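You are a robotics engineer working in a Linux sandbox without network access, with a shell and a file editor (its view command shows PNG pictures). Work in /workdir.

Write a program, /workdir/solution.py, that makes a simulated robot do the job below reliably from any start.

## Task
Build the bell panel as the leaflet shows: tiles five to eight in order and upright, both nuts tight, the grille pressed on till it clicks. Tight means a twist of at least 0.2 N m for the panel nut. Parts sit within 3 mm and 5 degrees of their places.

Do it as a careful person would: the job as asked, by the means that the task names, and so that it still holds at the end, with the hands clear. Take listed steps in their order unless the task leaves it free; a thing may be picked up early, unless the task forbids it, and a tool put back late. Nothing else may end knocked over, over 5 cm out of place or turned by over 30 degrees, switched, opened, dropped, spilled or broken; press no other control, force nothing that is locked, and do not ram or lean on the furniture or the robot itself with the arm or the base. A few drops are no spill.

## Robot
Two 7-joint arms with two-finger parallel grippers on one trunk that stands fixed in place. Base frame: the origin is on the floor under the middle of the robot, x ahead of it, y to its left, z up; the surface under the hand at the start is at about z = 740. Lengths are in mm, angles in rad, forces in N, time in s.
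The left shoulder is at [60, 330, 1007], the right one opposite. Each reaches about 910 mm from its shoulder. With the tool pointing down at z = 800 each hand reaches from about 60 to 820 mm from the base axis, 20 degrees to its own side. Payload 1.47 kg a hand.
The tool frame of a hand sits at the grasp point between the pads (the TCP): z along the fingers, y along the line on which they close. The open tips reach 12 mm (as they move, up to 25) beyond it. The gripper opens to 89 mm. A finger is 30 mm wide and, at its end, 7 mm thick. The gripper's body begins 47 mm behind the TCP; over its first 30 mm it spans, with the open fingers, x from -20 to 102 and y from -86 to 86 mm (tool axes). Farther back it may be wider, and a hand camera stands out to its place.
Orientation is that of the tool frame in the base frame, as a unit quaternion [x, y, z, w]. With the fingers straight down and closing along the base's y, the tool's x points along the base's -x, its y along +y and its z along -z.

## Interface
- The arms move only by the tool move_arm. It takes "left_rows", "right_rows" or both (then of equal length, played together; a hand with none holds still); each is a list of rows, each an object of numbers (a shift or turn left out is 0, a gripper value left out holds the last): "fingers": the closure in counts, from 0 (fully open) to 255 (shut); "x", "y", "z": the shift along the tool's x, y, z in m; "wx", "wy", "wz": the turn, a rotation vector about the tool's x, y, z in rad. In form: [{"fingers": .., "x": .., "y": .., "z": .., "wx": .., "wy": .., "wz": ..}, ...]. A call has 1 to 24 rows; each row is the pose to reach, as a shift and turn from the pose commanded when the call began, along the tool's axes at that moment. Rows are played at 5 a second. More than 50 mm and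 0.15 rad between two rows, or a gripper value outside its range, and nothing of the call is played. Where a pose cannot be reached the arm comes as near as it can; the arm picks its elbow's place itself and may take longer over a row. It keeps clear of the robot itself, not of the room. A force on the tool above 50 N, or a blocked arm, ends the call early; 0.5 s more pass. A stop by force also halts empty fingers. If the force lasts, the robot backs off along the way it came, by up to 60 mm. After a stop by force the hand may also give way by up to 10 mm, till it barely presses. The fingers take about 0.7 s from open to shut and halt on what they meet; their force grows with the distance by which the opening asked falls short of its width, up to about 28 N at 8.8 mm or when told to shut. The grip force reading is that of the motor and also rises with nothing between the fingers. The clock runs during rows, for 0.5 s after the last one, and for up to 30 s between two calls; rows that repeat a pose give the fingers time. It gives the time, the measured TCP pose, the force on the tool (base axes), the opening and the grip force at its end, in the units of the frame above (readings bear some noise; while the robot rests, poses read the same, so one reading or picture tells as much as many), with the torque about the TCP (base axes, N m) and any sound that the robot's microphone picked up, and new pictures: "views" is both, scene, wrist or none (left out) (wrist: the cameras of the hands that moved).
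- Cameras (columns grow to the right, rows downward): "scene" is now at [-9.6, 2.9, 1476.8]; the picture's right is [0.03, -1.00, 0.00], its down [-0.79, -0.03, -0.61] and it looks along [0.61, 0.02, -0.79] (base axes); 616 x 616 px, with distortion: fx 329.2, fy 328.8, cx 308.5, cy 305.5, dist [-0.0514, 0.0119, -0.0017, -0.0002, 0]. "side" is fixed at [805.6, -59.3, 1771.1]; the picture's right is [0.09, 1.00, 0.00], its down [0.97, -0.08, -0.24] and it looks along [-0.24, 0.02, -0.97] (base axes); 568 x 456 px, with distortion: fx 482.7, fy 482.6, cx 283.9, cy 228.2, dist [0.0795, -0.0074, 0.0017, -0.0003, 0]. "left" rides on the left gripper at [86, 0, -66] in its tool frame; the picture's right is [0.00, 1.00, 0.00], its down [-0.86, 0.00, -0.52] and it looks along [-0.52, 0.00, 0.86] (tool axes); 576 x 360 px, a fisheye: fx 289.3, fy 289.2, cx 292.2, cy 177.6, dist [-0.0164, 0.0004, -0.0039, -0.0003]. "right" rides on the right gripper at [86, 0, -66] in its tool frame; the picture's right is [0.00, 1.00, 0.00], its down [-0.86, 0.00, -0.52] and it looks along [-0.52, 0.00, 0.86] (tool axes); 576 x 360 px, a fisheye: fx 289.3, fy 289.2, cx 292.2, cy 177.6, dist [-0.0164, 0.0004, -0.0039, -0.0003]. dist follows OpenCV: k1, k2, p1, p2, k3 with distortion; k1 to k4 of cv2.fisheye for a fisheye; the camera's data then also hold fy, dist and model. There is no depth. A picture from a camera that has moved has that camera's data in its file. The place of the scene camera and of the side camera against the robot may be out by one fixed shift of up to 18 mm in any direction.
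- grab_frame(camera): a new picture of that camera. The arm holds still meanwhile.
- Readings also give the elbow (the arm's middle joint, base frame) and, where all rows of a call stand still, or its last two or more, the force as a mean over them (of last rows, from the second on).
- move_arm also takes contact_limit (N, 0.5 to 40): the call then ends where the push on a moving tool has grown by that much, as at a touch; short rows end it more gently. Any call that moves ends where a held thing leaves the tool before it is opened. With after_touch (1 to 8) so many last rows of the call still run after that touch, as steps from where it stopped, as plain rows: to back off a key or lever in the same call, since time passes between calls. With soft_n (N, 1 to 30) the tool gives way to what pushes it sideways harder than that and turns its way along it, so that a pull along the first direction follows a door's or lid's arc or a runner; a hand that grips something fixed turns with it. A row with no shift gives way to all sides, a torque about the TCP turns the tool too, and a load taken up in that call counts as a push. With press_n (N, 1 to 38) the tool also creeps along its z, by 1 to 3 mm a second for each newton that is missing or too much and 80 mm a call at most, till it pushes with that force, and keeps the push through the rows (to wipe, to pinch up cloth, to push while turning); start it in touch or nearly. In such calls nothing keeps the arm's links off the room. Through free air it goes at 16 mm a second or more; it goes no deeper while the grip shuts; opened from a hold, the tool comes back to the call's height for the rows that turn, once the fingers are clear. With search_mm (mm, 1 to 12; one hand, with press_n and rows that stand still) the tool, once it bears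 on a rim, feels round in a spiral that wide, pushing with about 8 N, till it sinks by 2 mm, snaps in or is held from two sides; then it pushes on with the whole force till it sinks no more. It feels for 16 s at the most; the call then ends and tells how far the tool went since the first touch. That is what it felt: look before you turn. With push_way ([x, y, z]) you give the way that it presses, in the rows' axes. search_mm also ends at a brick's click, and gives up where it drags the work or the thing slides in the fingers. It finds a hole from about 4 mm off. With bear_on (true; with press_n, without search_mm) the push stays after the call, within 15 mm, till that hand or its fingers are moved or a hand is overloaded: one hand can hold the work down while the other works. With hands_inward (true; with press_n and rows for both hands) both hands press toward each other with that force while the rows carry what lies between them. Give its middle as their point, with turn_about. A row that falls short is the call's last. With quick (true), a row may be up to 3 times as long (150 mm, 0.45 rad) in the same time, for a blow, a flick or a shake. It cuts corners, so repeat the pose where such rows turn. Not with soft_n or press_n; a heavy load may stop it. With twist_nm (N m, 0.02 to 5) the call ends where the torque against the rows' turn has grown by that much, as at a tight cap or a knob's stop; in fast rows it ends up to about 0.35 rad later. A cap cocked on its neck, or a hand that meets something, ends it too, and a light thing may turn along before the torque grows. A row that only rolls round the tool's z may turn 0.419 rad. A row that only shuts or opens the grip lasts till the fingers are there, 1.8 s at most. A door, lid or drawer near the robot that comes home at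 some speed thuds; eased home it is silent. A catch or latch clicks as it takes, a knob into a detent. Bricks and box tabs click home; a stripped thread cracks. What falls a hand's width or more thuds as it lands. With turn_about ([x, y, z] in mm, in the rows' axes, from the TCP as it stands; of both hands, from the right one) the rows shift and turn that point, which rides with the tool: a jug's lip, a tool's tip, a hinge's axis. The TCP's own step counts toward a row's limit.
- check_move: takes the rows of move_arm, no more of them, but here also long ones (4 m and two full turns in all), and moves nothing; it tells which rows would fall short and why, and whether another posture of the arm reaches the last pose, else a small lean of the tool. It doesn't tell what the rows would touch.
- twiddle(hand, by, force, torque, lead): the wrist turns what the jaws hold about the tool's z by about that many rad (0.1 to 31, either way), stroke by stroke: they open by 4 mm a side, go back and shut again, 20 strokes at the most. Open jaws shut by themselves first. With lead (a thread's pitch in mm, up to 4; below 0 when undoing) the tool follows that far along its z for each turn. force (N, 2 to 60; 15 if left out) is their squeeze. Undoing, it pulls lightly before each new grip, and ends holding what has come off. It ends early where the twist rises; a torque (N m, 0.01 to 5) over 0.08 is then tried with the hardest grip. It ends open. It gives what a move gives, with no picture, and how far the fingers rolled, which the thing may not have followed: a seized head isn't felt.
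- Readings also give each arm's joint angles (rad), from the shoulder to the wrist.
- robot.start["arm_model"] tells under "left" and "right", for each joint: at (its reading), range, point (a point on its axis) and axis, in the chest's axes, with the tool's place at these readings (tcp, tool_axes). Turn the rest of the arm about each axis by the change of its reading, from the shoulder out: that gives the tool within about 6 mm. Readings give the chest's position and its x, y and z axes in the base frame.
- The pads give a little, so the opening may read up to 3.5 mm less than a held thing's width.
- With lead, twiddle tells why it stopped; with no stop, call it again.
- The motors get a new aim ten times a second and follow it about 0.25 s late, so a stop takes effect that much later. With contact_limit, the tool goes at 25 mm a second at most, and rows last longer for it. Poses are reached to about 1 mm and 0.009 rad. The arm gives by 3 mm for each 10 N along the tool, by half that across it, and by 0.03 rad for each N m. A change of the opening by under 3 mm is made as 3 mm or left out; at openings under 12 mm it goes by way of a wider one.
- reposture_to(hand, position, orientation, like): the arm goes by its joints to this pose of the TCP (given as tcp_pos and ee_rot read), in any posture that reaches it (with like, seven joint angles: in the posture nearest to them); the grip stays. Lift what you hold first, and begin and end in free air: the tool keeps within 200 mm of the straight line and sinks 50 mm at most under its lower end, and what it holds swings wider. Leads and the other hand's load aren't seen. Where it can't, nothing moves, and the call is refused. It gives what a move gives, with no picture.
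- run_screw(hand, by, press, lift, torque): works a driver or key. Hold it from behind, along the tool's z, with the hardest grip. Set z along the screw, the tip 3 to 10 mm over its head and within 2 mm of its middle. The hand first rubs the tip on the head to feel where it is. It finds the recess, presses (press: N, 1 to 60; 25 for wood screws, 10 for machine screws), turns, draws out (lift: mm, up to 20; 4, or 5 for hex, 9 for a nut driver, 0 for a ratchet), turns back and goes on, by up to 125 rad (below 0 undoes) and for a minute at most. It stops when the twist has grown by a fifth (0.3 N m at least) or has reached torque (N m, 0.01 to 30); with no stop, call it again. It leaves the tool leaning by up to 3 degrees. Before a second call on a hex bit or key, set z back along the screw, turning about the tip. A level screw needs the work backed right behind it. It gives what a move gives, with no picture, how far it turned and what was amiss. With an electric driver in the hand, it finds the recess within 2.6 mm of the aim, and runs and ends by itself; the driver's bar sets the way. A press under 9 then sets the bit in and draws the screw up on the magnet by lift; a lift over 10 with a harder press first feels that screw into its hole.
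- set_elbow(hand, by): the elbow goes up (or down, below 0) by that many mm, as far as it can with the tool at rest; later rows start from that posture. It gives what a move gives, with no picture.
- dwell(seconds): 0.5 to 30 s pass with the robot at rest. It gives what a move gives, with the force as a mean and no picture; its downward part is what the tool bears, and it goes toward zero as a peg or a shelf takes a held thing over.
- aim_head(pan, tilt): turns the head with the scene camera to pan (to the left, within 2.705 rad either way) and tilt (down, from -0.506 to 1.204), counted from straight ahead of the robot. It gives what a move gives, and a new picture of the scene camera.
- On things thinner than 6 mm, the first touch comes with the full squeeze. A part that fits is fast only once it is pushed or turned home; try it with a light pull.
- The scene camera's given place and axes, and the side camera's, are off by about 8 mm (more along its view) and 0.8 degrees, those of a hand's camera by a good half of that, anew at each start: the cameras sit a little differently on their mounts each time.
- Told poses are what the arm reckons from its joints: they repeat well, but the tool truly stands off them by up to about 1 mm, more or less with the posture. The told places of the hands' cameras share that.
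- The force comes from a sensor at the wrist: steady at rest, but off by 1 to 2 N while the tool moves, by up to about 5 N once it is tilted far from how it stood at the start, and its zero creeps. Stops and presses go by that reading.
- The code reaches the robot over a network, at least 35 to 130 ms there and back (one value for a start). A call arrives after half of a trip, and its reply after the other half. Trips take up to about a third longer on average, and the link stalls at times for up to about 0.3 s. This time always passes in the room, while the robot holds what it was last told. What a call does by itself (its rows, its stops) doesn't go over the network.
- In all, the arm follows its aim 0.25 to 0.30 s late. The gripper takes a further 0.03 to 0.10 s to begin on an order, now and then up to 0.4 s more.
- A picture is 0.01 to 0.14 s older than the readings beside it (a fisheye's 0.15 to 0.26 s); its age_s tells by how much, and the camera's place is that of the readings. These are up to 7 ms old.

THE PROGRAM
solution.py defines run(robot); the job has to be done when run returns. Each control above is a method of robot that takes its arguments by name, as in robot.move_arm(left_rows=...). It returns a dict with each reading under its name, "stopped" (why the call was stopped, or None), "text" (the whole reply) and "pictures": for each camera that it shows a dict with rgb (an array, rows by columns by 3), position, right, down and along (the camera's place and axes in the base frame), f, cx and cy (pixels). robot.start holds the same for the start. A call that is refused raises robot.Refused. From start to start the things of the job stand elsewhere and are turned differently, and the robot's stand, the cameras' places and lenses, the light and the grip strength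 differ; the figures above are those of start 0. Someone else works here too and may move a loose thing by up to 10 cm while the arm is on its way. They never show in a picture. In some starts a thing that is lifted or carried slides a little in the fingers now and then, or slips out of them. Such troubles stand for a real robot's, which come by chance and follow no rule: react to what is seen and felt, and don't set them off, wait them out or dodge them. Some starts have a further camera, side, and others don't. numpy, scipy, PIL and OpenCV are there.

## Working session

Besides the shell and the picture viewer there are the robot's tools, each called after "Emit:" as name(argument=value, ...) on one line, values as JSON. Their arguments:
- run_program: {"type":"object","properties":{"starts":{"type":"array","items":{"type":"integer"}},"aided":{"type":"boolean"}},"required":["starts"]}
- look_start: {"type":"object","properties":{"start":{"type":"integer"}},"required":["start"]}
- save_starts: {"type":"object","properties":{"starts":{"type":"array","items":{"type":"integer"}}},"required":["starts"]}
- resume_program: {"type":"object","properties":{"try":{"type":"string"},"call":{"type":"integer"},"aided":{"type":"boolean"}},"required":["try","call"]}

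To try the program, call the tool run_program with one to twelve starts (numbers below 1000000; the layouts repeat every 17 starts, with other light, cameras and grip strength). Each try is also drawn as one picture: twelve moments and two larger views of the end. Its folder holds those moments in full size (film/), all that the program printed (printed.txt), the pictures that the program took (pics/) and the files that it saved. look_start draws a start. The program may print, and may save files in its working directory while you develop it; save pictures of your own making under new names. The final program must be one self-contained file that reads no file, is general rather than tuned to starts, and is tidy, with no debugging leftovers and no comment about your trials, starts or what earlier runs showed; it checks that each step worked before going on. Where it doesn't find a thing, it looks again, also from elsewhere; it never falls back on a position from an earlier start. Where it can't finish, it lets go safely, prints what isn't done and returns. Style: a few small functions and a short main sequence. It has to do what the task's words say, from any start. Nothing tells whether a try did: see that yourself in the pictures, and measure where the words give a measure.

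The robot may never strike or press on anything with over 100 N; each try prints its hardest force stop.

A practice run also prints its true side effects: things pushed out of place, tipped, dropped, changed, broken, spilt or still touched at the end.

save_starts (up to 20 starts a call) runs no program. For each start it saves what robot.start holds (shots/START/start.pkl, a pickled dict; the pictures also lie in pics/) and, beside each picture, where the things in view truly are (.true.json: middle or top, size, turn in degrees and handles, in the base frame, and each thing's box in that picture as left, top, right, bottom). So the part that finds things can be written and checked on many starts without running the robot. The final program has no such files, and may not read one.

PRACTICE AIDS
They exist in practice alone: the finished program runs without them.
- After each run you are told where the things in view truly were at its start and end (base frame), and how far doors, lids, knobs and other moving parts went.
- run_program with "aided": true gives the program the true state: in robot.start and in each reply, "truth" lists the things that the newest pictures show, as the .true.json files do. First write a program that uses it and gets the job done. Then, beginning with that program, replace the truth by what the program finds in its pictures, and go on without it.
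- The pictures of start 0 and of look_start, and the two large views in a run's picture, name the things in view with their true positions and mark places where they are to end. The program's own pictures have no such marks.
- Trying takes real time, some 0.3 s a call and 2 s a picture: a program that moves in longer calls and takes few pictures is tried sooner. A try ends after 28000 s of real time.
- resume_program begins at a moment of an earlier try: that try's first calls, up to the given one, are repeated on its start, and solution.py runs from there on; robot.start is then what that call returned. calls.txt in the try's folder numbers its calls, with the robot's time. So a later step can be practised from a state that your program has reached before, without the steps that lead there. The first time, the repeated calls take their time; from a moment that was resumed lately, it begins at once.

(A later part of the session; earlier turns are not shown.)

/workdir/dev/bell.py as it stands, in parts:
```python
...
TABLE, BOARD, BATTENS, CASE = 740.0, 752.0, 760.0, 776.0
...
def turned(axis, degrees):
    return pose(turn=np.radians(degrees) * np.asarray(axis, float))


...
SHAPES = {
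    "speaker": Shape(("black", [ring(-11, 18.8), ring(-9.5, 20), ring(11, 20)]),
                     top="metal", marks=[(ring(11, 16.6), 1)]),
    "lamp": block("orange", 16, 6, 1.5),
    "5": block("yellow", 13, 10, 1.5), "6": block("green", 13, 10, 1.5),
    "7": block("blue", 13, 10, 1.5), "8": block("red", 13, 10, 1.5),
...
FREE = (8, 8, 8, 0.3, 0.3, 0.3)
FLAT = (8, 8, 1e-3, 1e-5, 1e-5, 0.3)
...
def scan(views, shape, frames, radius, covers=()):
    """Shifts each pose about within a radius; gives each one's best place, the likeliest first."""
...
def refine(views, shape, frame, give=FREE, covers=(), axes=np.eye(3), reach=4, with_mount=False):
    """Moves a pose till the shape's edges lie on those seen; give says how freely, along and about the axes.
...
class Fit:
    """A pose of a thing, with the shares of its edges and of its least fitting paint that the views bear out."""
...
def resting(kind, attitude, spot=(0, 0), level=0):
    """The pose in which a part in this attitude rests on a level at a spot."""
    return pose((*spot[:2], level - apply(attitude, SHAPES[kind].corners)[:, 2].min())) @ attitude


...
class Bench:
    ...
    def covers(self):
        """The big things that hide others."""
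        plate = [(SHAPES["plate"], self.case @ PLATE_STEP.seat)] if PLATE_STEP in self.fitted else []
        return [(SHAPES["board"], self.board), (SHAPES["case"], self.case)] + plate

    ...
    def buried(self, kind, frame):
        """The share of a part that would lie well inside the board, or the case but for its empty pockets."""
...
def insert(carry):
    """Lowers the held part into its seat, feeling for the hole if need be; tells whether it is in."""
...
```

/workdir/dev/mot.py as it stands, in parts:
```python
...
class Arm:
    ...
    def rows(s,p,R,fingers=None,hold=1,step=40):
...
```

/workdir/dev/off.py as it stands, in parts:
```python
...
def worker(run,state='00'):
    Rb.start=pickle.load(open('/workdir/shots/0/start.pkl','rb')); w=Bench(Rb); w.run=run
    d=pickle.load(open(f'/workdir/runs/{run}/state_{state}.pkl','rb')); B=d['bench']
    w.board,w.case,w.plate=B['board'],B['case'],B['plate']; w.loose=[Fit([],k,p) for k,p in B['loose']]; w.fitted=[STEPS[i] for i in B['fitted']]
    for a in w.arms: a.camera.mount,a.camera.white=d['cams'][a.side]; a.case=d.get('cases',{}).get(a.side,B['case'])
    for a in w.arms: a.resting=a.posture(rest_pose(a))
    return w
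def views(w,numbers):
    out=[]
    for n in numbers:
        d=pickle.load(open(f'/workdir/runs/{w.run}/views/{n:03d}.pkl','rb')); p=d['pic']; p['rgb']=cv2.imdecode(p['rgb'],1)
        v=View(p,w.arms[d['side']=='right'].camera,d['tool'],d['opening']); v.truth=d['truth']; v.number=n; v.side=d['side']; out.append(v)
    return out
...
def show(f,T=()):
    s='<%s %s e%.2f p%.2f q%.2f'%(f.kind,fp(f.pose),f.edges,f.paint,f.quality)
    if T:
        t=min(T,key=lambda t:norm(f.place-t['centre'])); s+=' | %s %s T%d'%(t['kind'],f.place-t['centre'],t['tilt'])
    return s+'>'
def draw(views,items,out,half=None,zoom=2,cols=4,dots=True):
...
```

Emit:
run_program(starts=[1014,1016,1007,1011,1019,1009], aided=true)

```text
start 1014: the program ran to its end; ended at 1657 s after 699 calls; force stops 0; side effects: none; picture: runs/027_start1014/film.png
truly, at the start (base frame, mm): door speaker middle [686.0, -233.0, 763.0], turned 40.0 degrees; panel lamp middle [553.0, -320.0, 746.0], turned 49.0 degrees; flat five tile middle [596.0, 229.0, 763.0], turned 105.0 degrees; bell button middle [495.0, 366.0, 765.0], turned -15.0 degrees; flat six tile middle [679.0, 191.0, 763.0], turned -93.0 degrees; bell button middle [687.0, 64.0, 765.0], turned 148.0 degrees; flat seven tile middle [380.0, 362.0, 763.0], turned -156.0 degrees; bell button middle [675.0, 348.0, 765.0], turned 30.0 degrees; flat eight tile middle [442.0, 265.0, 763.0], turned 43.0 degrees; bell button middle [595.0, 295.0, 765.0], turned 98.0 degrees; bell face plate middle [435.0, 50.0, 768.0], turned -90.0 degrees; panel nut middle [680.0, -24.0, 758.0], turned -74.0 degrees; panel nut middle [422.0, -165.0, 758.0], turned -1.0 degrees; speaker grille middle [361.0, -246.0, 755.0], turned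 101.0 degrees; brown work board middle [530.0, 50.0, 750.0], turned -90.0 degrees; bell panel case middle [585.0, 50.0, 774.0], turned -90.0 degrees
truly, at the end (base frame, mm): door speaker middle [580.0, 49.0, 775.0], turned 36.0 degrees; panel lamp middle [622.0, 50.0, 775.0], turned -90.0 degrees; flat five tile middle [605.0, 139.0, 775.0], turned -90.0 degrees; bell button middle [563.0, -40.0, 777.0], turned -13.0 degrees; flat six tile middle [605.0, 101.0, 775.0], turned -90.0 degrees; bell button middle [563.0, 139.0, 777.0], turned 139.0 degrees; flat seven tile middle [606.0, -3.0, 775.0], turned -90.0 degrees; bell button middle [563.0, -2.0, 777.0], turned 32.0 degrees; flat eight tile middle [605.0, -41.0, 775.0], turned -90.0 degrees; bell button middle [563.0, 102.0, 777.0], turned 98.0 degrees; bell face plate middle [586.0, 50.0, 784.0], turned -90.0 degrees; panel nut middle [585.0, 172.0, 786.0], turned 63.0 degrees; panel nut middle [585.0, -72.0, 786.0], turned -14.0 degrees; speaker grille middle [580.0, 50.0, 790.0], turned 99.0 degrees; letter box door of flat 8 middle [392.0, -546.0, 1007.0], turned to 0.0 degrees (shut 0.0, open 88.0); letter flap of flat 8 middle [392.0, -546.0, 1040.0], turned to -0.0 degrees (shut 0.0, open 80.0)
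truly, parts that move: letter box door of flat 8 turns from 0 (shut) to 88 (open) degrees: 0 at the start, 0 to 0 on the way, 0 at the end; letter flap of flat 8 turns from 0 (shut) to 80 (open) degrees: -0 at the start, -0 to -0 on the way, -0 at the end; letter box lock of flat 7 turns from 0 (shut) to 90 (open) degrees: 0 at the start, 0 to 0 on the way, 0 at the end; letter box door of flat 7 turns from 0 (shut) to 88 (open) degrees: 0 at the start, 0 to 0 on the way, 0 at the end; letter box lock of flat 8 turns from 0 (shut) to 90 (open) degrees: 0 at the start, 0 to 0 on the way, 0 at the end
The bell panel is built.

start 1016: the program ran to its end; ended at 3299 s after 1470 calls; force stops 0; side effects: none; picture: runs/027_start1016/film.png
truly, at the start (base frame, mm): door speaker middle [559.0, -85.0, 763.0], turned 31.0 degrees; panel lamp middle [497.0, -189.0, 763.0], turned 2.0 degrees; flat five tile middle [346.0, 427.0, 763.0], turned -170.0 degrees; bell button middle [421.0, 435.0, 765.0], turned 63.0 degrees; flat six tile middle [459.0, 336.0, 763.0], turned -92.0 degrees; bell button middle [578.0, 221.0, 765.0], turned -85.0 degrees; flat seven tile middle [583.0, 446.0, 763.0], turned -127.0 degrees; bell button middle [484.0, 374.0, 765.0], turned -66.0 degrees; flat eight tile middle [242.0, 306.0, 753.0], turned 22.0 degrees; bell button middle [299.0, 487.0, 750.0], turned 0.0 degrees; bell face plate middle [335.0, 100.0, 768.0], turned -90.0 degrees; panel nut middle [367.0, -154.0, 758.0], turned -70.0 degrees; panel nut middle [308.0, -194.0, 758.0], turned 136.0 degrees; speaker grille middle [584.0, -239.0, 755.0], turned 115.0 degrees; bell panel case middle [485.0, 100.0, 774.0], turned -90.0 degrees; brown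 work board middle [430.0, 100.0, 750.0], turned -90.0 degrees
truly, at the end (base frame, mm): door speaker middle [478.0, 99.0, 775.0], turned 38.0 degrees; panel lamp middle [520.0, 99.0, 775.0], turned 90.0 degrees; flat five tile middle [503.0, 190.0, 775.0], turned -90.0 degrees; bell button middle [462.0, 48.0, 777.0], turned 59.0 degrees; flat six tile middle [504.0, 151.0, 775.0], turned -90.0 degrees; bell button middle [461.0, 189.0, 777.0], turned -79.0 degrees; flat seven tile middle [504.0, 48.0, 775.0], turned -90.0 degrees; bell button middle [461.0, 151.0, 777.0], turned -9.0 degrees; flat eight tile middle [504.0, 9.0, 775.0], turned -90.0 degrees; bell button middle [462.0, 9.0, 777.0], turned 83.0 degrees; bell face plate middle [484.0, 100.0, 784.0], turned -90.0 degrees; panel nut middle [483.0, 222.0, 786.0], turned -90.0 degrees; panel nut middle [484.0, -22.0, 786.0], turned 132.0 degrees; speaker grille middle [478.0, 100.0, 790.0], turned 116.0 degrees; letter box door of flat 8 middle [292.0, -496.0, 1007.0], turned to 0.0 degrees (shut 0.0, open 88.0); letter flap of flat 8 middle [292.0, -496.0, 1040.0], turned to -0.0 degrees (shut 0.0, open 80.0)
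truly, parts that move: letter box door of flat 8 turns from 0 (shut) to 88 (open) degrees: 0 at the start, 0 to 0 on the way, 0 at the end; letter flap of flat 8 turns from 0 (shut) to 80 (open) degrees: -0 at the start, -0 to -0 on the way, -0 at the end; letter box lock of flat 7 turns from 0 (shut) to 90 (open) degrees: 0 at the start, 0 to 0 on the way, 0 at the end; letter box door of flat 7 turns from 0 (shut) to 88 (open) degrees: 0 at the start, 0 to 0 on the way, 0 at the end; letter flap of flat 7 turns from 0 (shut) to 80 (open) degrees: -0 at the start, -0 to -0 on the way, -0 at the end
The bell panel is built.

start 1007: the program ran to its end; ended at 2794 s after 1085 calls; force stops 0; side effects: none; picture: runs/027_start1007/film.png
truly, at the start (base frame, mm): door speaker middle [549.0, -276.0, 763.0], turned -143.0 degrees; panel lamp middle [461.0, -416.0, 746.0], turned -179.0 degrees; flat five tile middle [473.0, 122.0, 763.0], turned 140.0 degrees; bell button middle [391.0, 310.0, 753.0], turned 10.0 degrees; flat six tile middle [286.0, 154.0, 763.0], turned -8.0 degrees; bell button middle [511.0, 222.0, 765.0], turned 59.0 degrees; flat seven tile middle [245.0, 176.0, 750.0], turned -75.0 degrees; bell button middle [285.0, 287.0, 765.0], turned 0.0 degrees; flat eight tile middle [494.0, 324.0, 750.0], turned -164.0 degrees; bell button middle [572.0, 38.0, 765.0], turned 112.0 degrees; bell face plate middle [335.0, -50.0, 768.0], turned -90.0 degrees; panel nut middle [604.0, -119.0, 753.0], turned 91.0 degrees; panel nut middle [490.0, -226.0, 758.0], turned -122.0 degrees; speaker grille middle [323.0, -311.0, 758.0], turned 0.0 degrees; bell panel case middle [485.0, -50.0, 774.0], turned -90.0 degrees; brown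 work board middle [430.0, -50.0, 750.0], turned -90.0 degrees
truly, at the end (base frame, mm): door speaker middle [474.0, -51.0, 775.0], turned -152.0 degrees; panel lamp middle [517.0, -53.0, 775.0], turned 88.0 degrees; flat five tile middle [504.0, 37.0, 775.0], turned -92.0 degrees; bell button middle [457.0, -103.0, 777.0], turned -6.0 degrees; flat six tile middle [503.0, 0.0, 775.0], turned -92.0 degrees; bell button middle [460.0, 1.0, 777.0], turned 63.0 degrees; flat seven tile middle [499.0, -104.0, 775.0], turned -92.0 degrees; bell button middle [455.0, -141.0, 777.0], turned -11.0 degrees; flat eight tile middle [498.0, -142.0, 775.0], turned -92.0 degrees; bell button middle [462.0, 39.0, 777.0], turned 108.0 degrees; bell face plate middle [481.0, -51.0, 784.0], turned -92.0 degrees; panel nut middle [485.0, 71.0, 786.0], turned -121.0 degrees; panel nut middle [477.0, -173.0, 786.0], turned 173.0 degrees; speaker grille middle [323.0, -311.0, 758.0], turned 0.0 degrees; letter box door of flat 8 middle [292.0, -646.0, 1007.0], turned to 0.0 degrees (shut 0.0, open 88.0); letter box door of flat 7 middle [562.0, -646.0, 1007.0], turned to 0.0 degrees (shut 0.0, open 88.0)
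truly, parts that move: letter box door of flat 7 turns from 0 (shut) to 88 (open) degrees: 0 at the start, 0 to 0 on the way, 0 at the end; letter flap of flat 7 turns from 0 (shut) to 80 (open) degrees: -0 at the start, -0 to -0 on the way, -0 at the end; letter box door of flat 8 turns from 0 (shut) to 88 (open) degrees: 0 at the start, 0 to 0 on the way, 0 at the end; letter flap of flat 8 turns from 0 (shut) to 80 (open) degrees: -0 at the start, -0 to -0 on the way, -0 at the end; letter box lock of flat 7 turns from 0 (shut) to 90 (open) degrees: 0 at the start, 0 to 0 on the way, 0 at the end
Stopped: the nut would not go into its place
Not fitted: nut, grille

start 1011: the program ran to its end; ended at 1916 s after 799 calls; force stops 0; side effects: none; picture: runs/027_start1011/film.png
truly, at the start (base frame, mm): door speaker middle [427.0, -187.0, 763.0], turned -163.0 degrees; panel lamp middle [620.0, -324.0, 746.0], turned 140.0 degrees; flat five tile middle [677.0, 431.0, 753.0], turned -85.0 degrees; bell button middle [583.0, 347.0, 765.0], turned -122.0 degrees; flat six tile middle [651.0, 321.0, 763.0], turned -40.0 degrees; bell button middle [708.0, -26.0, 765.0], turned 176.0 degrees; flat seven tile middle [764.0, 54.0, 753.0], turned -68.0 degrees; bell button middle [717.0, 301.0, 765.0], turned 41.0 degrees; flat eight tile middle [611.0, 267.0, 763.0], turned 28.0 degrees; bell button middle [532.0, 306.0, 765.0], turned -119.0 degrees; bell face plate middle [485.0, 50.0, 768.0], turned -90.0 degrees; panel nut middle [551.0, -128.0, 758.0], turned 117.0 degrees; panel nut middle [614.0, -183.0, 758.0], turned -75.0 degrees; speaker grille middle [750.0, -158.0, 755.0], turned 110.0 degrees; brown work board middle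 [580.0, 50.0, 750.0], turned -90.0 degrees; bell panel case middle [635.0, 50.0, 774.0], turned -90.0 degrees
truly, at the end (base frame, mm): door speaker middle [626.0, 50.0, 775.0], turned -167.0 degrees; panel lamp middle [669.0, 48.0, 775.0], turned -91.0 degrees; flat five tile middle [654.0, 139.0, 775.0], turned -91.0 degrees; bell button middle [608.0, -40.0, 777.0], turned 47.0 degrees; flat six tile middle [653.0, 102.0, 775.0], turned -91.0 degrees; bell button middle [611.0, 102.0, 777.0], turned 179.0 degrees; flat seven tile middle [652.0, -3.0, 775.0], turned -91.0 degrees; bell button middle [609.0, -2.0, 777.0], turned 46.0 degrees; flat eight tile middle [651.0, -41.0, 775.0], turned -91.0 degrees; bell button middle [612.0, 139.0, 777.0], turned -125.0 degrees; bell face plate middle [632.0, 49.0, 784.0], turned -91.0 degrees; panel nut middle [635.0, 171.0, 786.0], turned 103.0 degrees; panel nut middle [630.0, -73.0, 786.0], turned -88.0 degrees; speaker grille middle [626.0, 49.0, 790.0], turned 102.0 degrees; letter box lock of flat 8 middle [342.0, -560.0, 990.0], turned to 0.0 degrees (shut 0.0, open 90.0); letter box door of flat 8 middle [442.0, -546.0, 1007.0], turned to 0.0 degrees (shut 0.0, open 88.0)
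truly, parts that move: letter box door of flat 8 turns from 0 (shut) to 88 (open) degrees: 0 at the start, 0 to 0 on the way, 0 at the end; letter box lock of flat 7 turns from 0 (shut) to 90 (open) degrees: 0 at the start, 0 to 0 on the way, 0 at the end; letter flap of flat 8 turns from 0 (shut) to 80 (open) degrees: -0 at the start, -0 to -0 on the way, -0 at the end; letter box lock of flat 8 turns from 0 (shut) to 90 (open) degrees: 0 at the start, 0 to 0 on the way, 0 at the end; letter box door of flat 7 turns from 0 (shut) to 88 (open) degrees: 0 at the start, 0 to 0 on the way, 0 at the end
The bell panel is built.

start 1019: the program ran to its end; ended at 1692 s after 688 calls; force stops 0; side effects: none; picture: runs/027_start1019/film.png
truly, at the start (base frame, mm): door speaker middle [499.0, -290.0, 763.0], turned 177.0 degrees; panel lamp middle [654.0, -254.0, 763.0], turned 163.0 degrees; flat five tile middle [621.0, 331.0, 763.0], turned -113.0 degrees; bell button middle [604.0, 270.0, 765.0], turned -165.0 degrees; flat six tile middle [498.0, 303.0, 763.0], turned -67.0 degrees; bell button middle [410.0, 336.0, 753.0], turned 106.0 degrees; flat seven tile middle [453.0, 238.0, 763.0], turned 104.0 degrees; bell button middle [448.0, 174.0, 765.0], turned -13.0 degrees; flat eight tile middle [533.0, 170.0, 763.0], turned -55.0 degrees; bell button middle [708.0, 144.0, 765.0], turned -176.0 degrees; bell face plate middle [485.0, 0.0, 768.0], turned -90.0 degrees; panel nut middle [574.0, -198.0, 758.0], turned -25.0 degrees; panel nut middle [446.0, -221.0, 758.0], turned -26.0 degrees; speaker grille middle [743.0, -293.0, 757.0], turned -172.0 degrees; brown work board middle [580.0, 0.0, 750.0], turned -90.0 degrees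; bell panel case middle [635.0, 0.0, 774.0], turned -90.0 degrees
truly, at the end (base frame, mm): door speaker middle [629.0, 0.0, 775.0], turned -173.0 degrees; panel lamp middle [671.0, 0.0, 775.0], turned 90.0 degrees; flat five tile middle [655.0, 90.0, 775.0], turned -90.0 degrees; bell button middle [612.0, -52.0, 777.0], turned -168.0 degrees; flat six tile middle [655.0, 52.0, 775.0], turned -90.0 degrees; bell button middle [613.0, -90.0, 777.0], turned 111.0 degrees; flat seven tile middle [655.0, -52.0, 775.0], turned -90.0 degrees; bell button middle [613.0, 52.0, 777.0], turned -14.0 degrees; flat eight tile middle [655.0, -89.0, 775.0], turned -91.0 degrees; bell button middle [612.0, 90.0, 777.0], turned -163.0 degrees; bell face plate middle [635.0, 0.0, 784.0], turned -90.0 degrees; panel nut middle [634.0, 122.0, 786.0], turned -42.0 degrees; panel nut middle [635.0, -122.0, 786.0], turned -43.0 degrees; speaker grille middle [629.0, 0.0, 790.0], turned 160.0 degrees; letter box lock of flat 8 middle [342.0, -610.0, 990.0], turned to 0.0 degrees (shut 0.0, open 90.0); letter box door of flat 8 middle [442.0, -596.0, 1007.0], turned to 0.0 degrees (shut 0.0, open 88.0)
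truly, parts that move: letter box door of flat 8 turns from 0 (shut) to 88 (open) degrees: 0 at the start, 0 to 0 on the way, 0 at the end; letter box lock of flat 7 turns from 0 (shut) to 90 (open) degrees: 0 at the start, 0 to 0 on the way, 0 at the end; letter flap of flat 8 turns from 0 (shut) to 80 (open) degrees: -0 at the start, -0 to -0 on the way, -0 at the end; letter box lock of flat 8 turns from 0 (shut) to 90 (open) degrees: 0 at the start, 0 to 0 on the way, 0 at the end; letter box door of flat 7 turns from 0 (shut) to 88 (open) degrees: 0 at the start, 0 to 0 on the way, 0 at the end
The bell panel is built.

start 1009: the program ran to its end; ended at 1740 s after 736 calls; force stops 0; side effects: none; picture: runs/027_start1009/film.png
truly, at the start (base frame, mm): door speaker middle [417.0, -211.0, 758.0], turned 158.0 degrees; panel lamp middle [597.0, -168.0, 763.0], turned -54.0 degrees; flat five tile middle [601.0, 524.0, 753.0], turned 159.0 degrees; bell button middle [553.0, 479.0, 765.0], turned -18.0 degrees; flat six tile middle [520.0, 321.0, 763.0], turned 39.0 degrees; bell button middle [328.0, 499.0, 749.0], turned -90.0 degrees; flat seven tile middle [670.0, 225.0, 763.0], turned 93.0 degrees; bell button middle [688.0, 463.0, 765.0], turned 35.0 degrees; flat eight tile middle [414.0, 428.0, 763.0], turned -68.0 degrees; bell button middle [569.0, 334.0, 765.0], turned 58.0 degrees; bell face plate middle [435.0, 150.0, 768.0], turned -90.0 degrees; panel nut middle [485.0, -152.0, 758.0], turned -173.0 degrees; panel nut middle [670.0, -3.0, 758.0], turned -135.0 degrees; speaker grille middle [506.0, -87.0, 758.0], turned 19.0 degrees; brown work board middle [530.0, 150.0, 750.0], turned -90.0 degrees; letter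 flap of flat 8 middle [392.0, -446.0, 1040.0], turned to -0.0 degrees (shut 0.0, open 80.0)
truly, at the end (base frame, mm): door speaker middle [579.0, 150.0, 775.0], turned 156.0 degrees; panel lamp middle [621.0, 150.0, 775.0], turned -90.0 degrees; flat five tile middle [604.0, 240.0, 775.0], turned -90.0 degrees; bell button middle [562.0, 202.0, 777.0], turned -6.0 degrees; flat six tile middle [604.0, 202.0, 775.0], turned -92.0 degrees; bell button middle [562.0, 60.0, 777.0], turned -134.0 degrees; flat seven tile middle [604.0, 98.0, 775.0], turned -90.0 degrees; bell button middle [563.0, 98.0, 777.0], turned 38.0 degrees; flat eight tile middle [605.0, 60.0, 775.0], turned -90.0 degrees; bell button middle [562.0, 240.0, 777.0], turned 62.0 degrees; bell face plate middle [585.0, 151.0, 784.0], turned -90.0 degrees; panel nut middle [585.0, 28.0, 786.0], turned 166.0 degrees; panel nut middle [584.0, 272.0, 786.0], turned -148.0 degrees; speaker grille middle [579.0, 151.0, 790.0], turned 19.0 degrees; letter box door of flat 8 middle [392.0, -446.0, 1007.0], turned to 0.0 degrees (shut 0.0, open 88.0); letter box lock of flat 8 middle [292.0, -460.0, 990.0], turned to 0.0 degrees (shut 0.0, open 90.0)
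truly, parts that move: letter flap of flat 8 turns from 0 (shut) to 80 (open) degrees: -0 at the start, -0 to -0 on the way, -0 at the end; letter box door of flat 6 turns from 0 (shut) to 88 (open) degrees: 0 at the start, 0 to 0 on the way, 0 at the end; letter box door of flat 8 turns from 0 (shut) to 88 (open) degrees: 0 at the start, 0 to 0 on the way, 0 at the end; letter box lock of flat 8 turns from 0 (shut) to 90 (open) degrees: 0 at the start, 0 to 0 on the way, 0 at the end; letter box lock of flat 7 turns from 0 (shut) to 90 (open) degrees: 0 at the start, 0 to 0 on the way, 0 at the end; letter box door of flat 7 turns from 0 (shut) to 88 (open) degrees: 0 at the start, 0 to 0 on the way, 0 at the end
The bell panel is built.
```

```bash
cd /workdir; cp dev/bell.py solution.py; python3 dev/sum.py runs/027*; cat dev/lg.sh
```

```text
027_start1007 speaker[spiral] lamp[shift] 5 6 7[shift,inj,FOLLOW,shift] 8[shift,ref*3] button button[spiral] button[inj,FOLLOW] button[shift] plate[inj,FOLLOW] nut[shift*2,ref] nut[inj,FOLLOW,MISS,shift*3,SLIP,MISS,shift*2,NOTTIGHT,FOLLOW,lean,stock,MISS*4,ROUGH,MISS,ROUGH,stock,lean,stock,lean,stock,lean,stock,lean,stock,lean,stock,lean,stock,lean,stock,NOPLAN] CRASH end at call 1085, clock 2794, real 4065, cpu 276, fitted 12
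027_start1009 speaker lamp[lean,stock] 5[shift,inj,FOLLOW] 6[inj,FOLLOW] 7 8 button[spiral] button[inj,FOLLOW,lean,shift] button button[shift*3] plate[SLIP,MISS] nut nut[inj,FOLLOW,shift] grille end at call 736, clock 1740, real 2681, cpu 88, fitted 14
027_start1011 speaker lamp[shift] 5[shift] 6 7[shift*2,spiral,SLIP,NOINSERT,FOLLOW] 8[inj,FOLLOW] button button[spiral] button button[inj,FOLLOW,lean,stock,SLIP,MISS,lean,stock,shift*2] plate nut[inj,FOLLOW] nut grille[shift,inj,FOLLOW,SLIP] end at call 799, clock 1916, real 2805, cpu 111, fitted 14
027_start1014 speaker[inj,FOLLOW] lamp[shift*2,ref*3] 5[inj,FOLLOW,lean,stock,shift] 6 7 8 button[inj,FOLLOW] button[spiral] button button[spiral] plate nut[inj,FOLLOW,shift,ref,spiral] nut grille[shift,spiral,SLIP] end at call 699, clock 1657, real 2530, cpu 87, fitted 14
027_start1016 speaker[lean,stock,spiral] lamp[inj,FOLLOW,lean] 5 6[inj,FOLLOW,MISS,lean,stock*3,lean,stock*2,lean,stock*4,MISS,lean,MISS,lean,stock,MISS,lean,stock*2,lean,stock*6,MISS,shift] 7 8[shift*2,SLIP,NOINSERT,FOLLOW,spiral] button button[lean,stock,lean,stock,lean,stock,inj,FOLLOW,shift,SLIP,shift,spiral] button button[stock,SLIP,MISS,shift] plate nut[spiral] nut[spiral] grille[inj,FOLLOW] end at call 1470, clock 3299, real 4556, cpu 406, fitted 14
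027_start1019 speaker[inj,FOLLOW] lamp[inj,FOLLOW,lean,stock,shift*2] 5 6 7 8 button[inj,FOLLOW,spiral] button button[spiral] button plate[inj,FOLLOW] nut[shift] nut grille[shift,SLIP] end at call 688, clock 1692, real 2532, cpu 102, fitted 14
# usage: lg.sh run from to
sed -n "/=== step $2 /,/=== \(step $3 \|end\)/p" runs/$1/log.txt | grep "=== \|locate\|take_stock\|^< plan\|^< pick\|left the tool\|< insert\|< seated\|INJ\|> leave\|heard\|find_plate" | sed 's/(, <.*>, step[-a-z0-9]*)//; s/F\[.*STOP/STOP/' | cut -c1-${4:-200}
```

```bash
cd /workdir && bash dev/lg.sh 027_start1007 12 13 170 | head -60; grep -n "> tighten" runs/027_start1007/log.txt
```

```text
=== step 12 nut at call 628, clock 1446, real 2042, cpu 107, rss 352
  < locate 14 False <nut [ 490.6 -226.4  758.5] T0 y-54 e0.83 p0.81 err [ 0.6 -0.4  0.5] true T0 y-122> cpu1
< plan  {right nut seat room13 w26 pitch0}
< pick  True
INJECTED drop [-20.1  19.    7.3]
> leave ({right nut seat room13 w26 pitch0})
  < locate 14 False <nut [ 470.7 -167.2  791.7] T89 y-21 e0.31 p0.45 err [2.7 5.8 5.7] true T180 y138> cpu1
  < locate 36 False <nut [ 468.8 -172.9  782.6] T1 y2 e0.68 p0.80 err [ 0.8  0.1 -3.4] true T180 y138> cpu2
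< plan  {right nut seat room13 w26 pitch0}
< pick  False
  < locate 14 False <nut [ 469.2 -171.8  782.4] T1 y1 e0.77 p0.79 err [ 0.2  0.2 -3.6] true T180 y137> cpu1
< plan  {right nut toT0 room13 w26 pitch0} cpu2
< pick  True
  > leave ({right nut toT0 room13 w26 pitch0}, 13)
  < locate 14 False <nut [ 490.3 -267.6  754.4] T1 y0 e0.80 p0.80 err [ 0.3 -0.6 -3.6] true T180 y135> cpu1
< plan  {right nut toT0 room13 w26 pitch1} cpu3
< pick  True
  > leave ({right nut toT0 room13 w26 pitch1}, 13)
  < locate 14 False <nut [ 490.7 -267.   754.4] T2 y0 e0.78 p0.80 err [ 0.7 -0.  -3.6] true T180 y135> cpu1
< plan  {right nut toT0 room13 w26 pitch1} cpu3
< pick  True
  > leave ({right nut toT0 room13 w26 pitch1}, 13)
  < locate 14 False <nut [ 490.8 -267.6  754.4] T2 y-0 e0.80 p0.81 err [ 0.8 -0.6 -3.6] true T180 y135> cpu1
< plan  {right nut toT0 room13 w26 pitch1} cpu3
  .746 t1686 move r [ 490.1 -267.8  841.1] o0.0 STOP stopped in row 4 (right hand): the held thing left the tool; the commanded pose is now the measured one ODD {'stopped
< pick  False
  < locate 14 False <nut [ 495.7 -266.6  754.2] T2 y-1 e0.79 p0.80 err [ 0.7 -0.6 -3.8] true T180 y134> cpu1
< plan  {right nut toT0 room13 w26 pitch1} cpu3
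< pick  True
  > leave ({right nut toT0 room13 w26 pitch1}, 13)
  < locate 14 False <nut [ 490.9 -267.1  754.3] T2 y0 e0.80 p0.81 err [ 0.9 -0.1 -3.7] true T180 y135> cpu1
< plan  {right nut toT0 room13 w26 pitch1} cpu3
< pick  True
  > leave ({right nut toT0 room13 w26 pitch1}, 13)
  < locate 14 False <nut [ 490.2 -267.3  754.6] T2 y-0 e0.81 p0.80 err [ 1.2 -0.3 -3.4] true T180 y135> cpu1
< plan  {right nut seat room13 w26 pitch1}
< pick  True
< insert  True
> leave ({right nut seat room13 w26 pitch1}, 7)
  < locate 14 False <nut [ 484.3 -172.6  782.6] T1 y-5 e0.70 p0.43 err [ 1.3  0.4 -3.4] true T180 y175> cpu1
  < locate 36 False <nut [ 484.3 -172.7  782.7] T1 y-4 e0.70 p0.43 err [ 1.3  0.3 -3.3] true T180 y175> cpu2
  < locate 24 True <nut [ 484.3 -172.7  782.7] T1 y-4 e0.70 p0.43 err [ 1.3  0.3 -3.3] true T180 y175> cpu4
  < take_stock (v203) 4 [ 485.5 -172.2  788. ] cpu4 <nut [ 484.1 -172.8  782.7] T1 y-2 e0.79 p0.83 err [ 1.1  0.2 -3.3] true T180 y175>
  < locate 14 False <nut [ 484.1 -172.7  782.4] T1 y-4 e0.77 p0.53 err [ 1.1  0.3 -3.6] true T180 y175> cpu1
< plan  {right nut seat room13 w26 pitch0}
< pick  False
  < locate 14 False <nut [ 482.8 -172.9  782.5] T0 y-5 e0.77 p0.54 err [ 0.8  0.1 -3.5] true T180 y174> cpu1
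< plan  {right nut seat room13 w26 pitch0}
< pick  False
  < locate 14 False <nut [ 480.8 -173.2  782.6] T0 y-1 e0.77 p0.50 err [ 0.8 -0.2 -3.4] true T180 y174> cpu1
  < locate 36 False <nut [ 480.7 -173.2  782.6] T0 y-0 e0.77 p0.50 err [ 0.7 -0.2 -3.4] true T180 y174> cpu2
< plan  {right nut toT0 room13 w26 pitch5} cpu3
< pick  False
  < locate 14 False <nut [ 478.6 -173.4  782.8] T0 y-4 e0.79 p0.56 err [ 0.6 -0.4 -3.2] true T180 y173> cpu1
< plan  {right nut toT0 room13 w26 pitch5} cpu3
< pick  False
  < locate 14 False <nut [ 478.  -173.5  782.5] T1 y-5 e0.77 p0.52 err [ 1.  -0.5 -3.5] true T180 y173> cpu1
< plan  {left nut toT1 room6 w27 pitch0 ROUGH}
< pick  False
  < locate 14 False <nut [ 477.4 -173.4  782.5] T0 y-4 e0.76 p0.50 err [ 0.4 -0.4 -3.5] true T180 y173> cpu1
962:  > tighten (left, [485.2  72.2 786.5])
1264:  > tighten (right, [ 485.9 -172.   786.5])
```

```bash
cd /workdir && sed -n "/=== step 12 /,/=== end/p" runs/027_start1007/log.txt | grep "look_round" | cut -c1-140 | head -12; cat dev/e_close.py; cat dev/wrapped.py
```

```text
  < look_round (, [ 490.7 -225.8  758.5], 832) (v154, v155, v156, v157)
  < look_round (, [485.8 -50.  780. ], 890) (v158, v159, v160, v161)
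  < look_round (, [ 466.2 -152.8  788. ], 856.00) (v162, v163, v164, v165)
  < look_round (, [ 468.8 -172.9  782.6], 850.63) (v166, v167, v168, v169)
  < look_round (, [ 490.4 -267.3  757.2], 832) (v170, v171, v172, v173)
  < look_round (, [ 490.6 -266.9  756.4], 832) (v174, v175, v176, v177)
  < look_round (, [ 490.8 -267.6  756.2], 832) (v178, v179, v180, v181)
  < look_round (, [ 490.8 -267.6  754.4], 832) (v182, v183, v184, v185)
  < look_round (, [ 490.8 -267.   756.8], 832) (v186, v187, v188, v189)
  < look_round (, [ 490.7 -267.4  756.6], 832) (v190, v191, v192, v193)
  < look_round (, [485.8 -50.  780. ], 890) (v195, v196, v197, v198)
  < look_round (, [ 485.5 -172.2  788. ], 856.00) (v199, v200, v201, v202)
import sys,re; sys.path.insert(0,'/workdir/dev')
from off import *
import collections
R=collections.defaultdict(list)
for run in sys.argv[1:]:
    run=run.replace('runs/',''); state=None
    for l in open(f'runs/{run}/log.txt'):
        m=re.match(r'=== step (\d+) (\S+)',l)
        if m: state,k='%02d'%int(m[1]),m[2]; w=None; continue
        m=re.match(r'\s*< look_round \((?:, )?\[([^\]]*)\], (8[34][.\d]*)\) \((v.*)\)',l)
        if not m or not state or k=='plate': continue
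        w=w or worker(run,state); ns=[int(x) for x in re.findall(r'v(\d+)',m[3])]; spot=np.array(m[1].split(),float); V=views(w,ns)
        T=[u for u in V[-1].truth if 'centre' in u and KIND[u['name']]==k and norm((np.array(u['centre'])-spot)[:2])<14]
        if not T or not any('centre' in u and norm(np.subtract(u['centre'],T[0]['centre']))<2 for u in V[0].truth): continue
        t=dict(T[0],kind=k); c=np.array(t['centre']); f=locate(w,V,k,spot,14)
        e=f.place-c; R[k,t['tilt']>0].append((f.edges,f.paint,f.quality,norm(e[:2]),abs(e[2]),abs(tilt(f.pose)-t['tilt']),w.buried(k,f.pose)))
        if norm(e[:2])>1.8 or abs(e[2])>1.8 or abs(tilt(f.pose)-t['tilt'])>5 or f.quality<0.52: print(run,ns,show(f,[t]),flush=True)
np.set_printoptions(precision=2)
for k in sorted(R): a=np.array(R[k]); print(k,len(a),'min',a[:,:3].min(0),'med q %.2f'%np.median(a[:,2]),'max',a[:,3:].max(0))
instrument('inspect inspect_plate pick set_down insert tighten press_home leave ready_for_plate follow_case seated','look_round plan aim find_plate finish')
_ts=b.take_stock
def _ts2(s,views,middle,half,panel_too=True):
    old=list(s.loose); t0=time.process_time(); _ts(s,views,middle,half,panel_too); pr('  '*S.depth+'< take_stock',show(views[:1]),len(views),middle,'cpu%.0f'%(time.process_time()-t0),*[show(p) for p in s.loose if p not in old and S.depth])
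b.take_stock=_ts2
_lo=b.locate
def _lo2(bench,views,kind,spot,radius,leaning=False):
    t0=time.process_time(); r=_lo(bench,views,kind,spot,radius,leaning)
    if radius in(14,36) or leaning: pr('  '*S.depth+'< locate',radius,leaning,show(r),'cpu%.0f'%(time.process_time()-t0))
    return r
b.locate=_lo2
```

```bash
cd /workdir && cat > /tmp/n.py <<'E'
import sys; sys.path.insert(0,'/workdir/dev')
from off import *
w=worker('027_start1007','12'); rows=[]
for ns,spot,lv in (((154,155,156,157),(490.7,-225.8,758.5),BOARD),((166,167,168,169),(468.8,-172.9,782.6),780),((170,171,172,173),(490.4,-267.3,757.2),BOARD),((199,200,201,202),(484.3,-172.6,788),780)):
    V=views(w,ns); spot=np.array(spot); cov=w.covers()
    for att in (np.eye(4),turned(X,180)):
        f=scan(V,SHAPES['nut'],[resting('nut',att,spot,lv)],6,cov)[0]
        for give in (FREE,FLAT):
            g=refine(V,SHAPES['nut'],f,give,cov); g=refine(V,SHAPES['nut'],g,give,cov); F=Fit(V,'nut',g,cov); print(ns[0],show(F),'merit %.1f'%F.merit,'buried %.2f'%w.buried('nut',g))
    rows.append(draw(V,[('nut',g)],None,half=40,zoom=3,dots=False))
cv2.imwrite('/tmp/n.png',np.vstack(rows))
E
python3 /tmp/n.py
```

```text
154 <nut [ 490.7 -226.3  758.6] T1 y-3 e0.84 p0.79 q0.84> merit 107.2 buried 0.00
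154 <nut [ 490.6 -226.3  758.5] T0 y-3 e0.83 p0.79 q0.83> merit 105.2 buried 0.00
154 <nut [ 489.6 -225.   759.3] T161 y1 e0.32 p0.78 q0.32> merit 2.5 buried 0.00
154 <nut [ 490.6 -226.3  758.5] T180 y-4 e0.25 p0.79 q0.25> merit -7.5 buried 0.00
166 <nut [ 469.2 -171.8  782.4] T1 y1 e0.77 p0.79 q0.77> merit 95.8 buried 0.00
166 <nut [ 467.3 -171.1  786.5] T0 y13 e0.31 p0.76 q0.31> merit 2.3 buried 0.00
166 <nut [ 469.2 -171.8  787. ] T180 y-0 e0.67 p0.79 q0.67> merit 58.4 buried 0.00
166 <nut [ 469.2 -171.8  786.5] T180 y1 e0.63 p0.79 q0.63> merit 52.2 buried 0.00
170 <nut [ 490.3 -267.6  754.4] T1 y0 e0.80 p0.80 q0.80> merit 99.4 buried 0.00
170 <nut [ 490.4 -267.7  758.5] T0 y-1 e0.33 p0.81 q0.33> merit 5.8 buried 0.00
170 <nut [ 490.2 -267.5  759.2] T179 y-1 e0.70 p0.80 q0.70> merit 61.7 buried 0.00
170 <nut [ 490.2 -267.6  758.5] T180 y0 e0.66 p0.80 q0.66> merit 54.6 buried 0.00
199 <nut [ 484.2 -172.6  782.6] T1 y-4 e0.70 p0.43 q0.43> merit 59.3 buried 0.00
199 <nut [ 483.  -173.9  786.5] T0 y1 e0.33 p0.63 q0.33> merit 4.6 buried 0.00
199 <nut [ 484.2 -172.7  787.6] T178 y-2 e0.58 p0.59 q0.57> merit 37.7 buried 0.00
199 <nut [ 484.1 -172.5  786.5] T180 y-6 e0.51 p0.66 q0.51> merit 29.3 buried 0.00
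```

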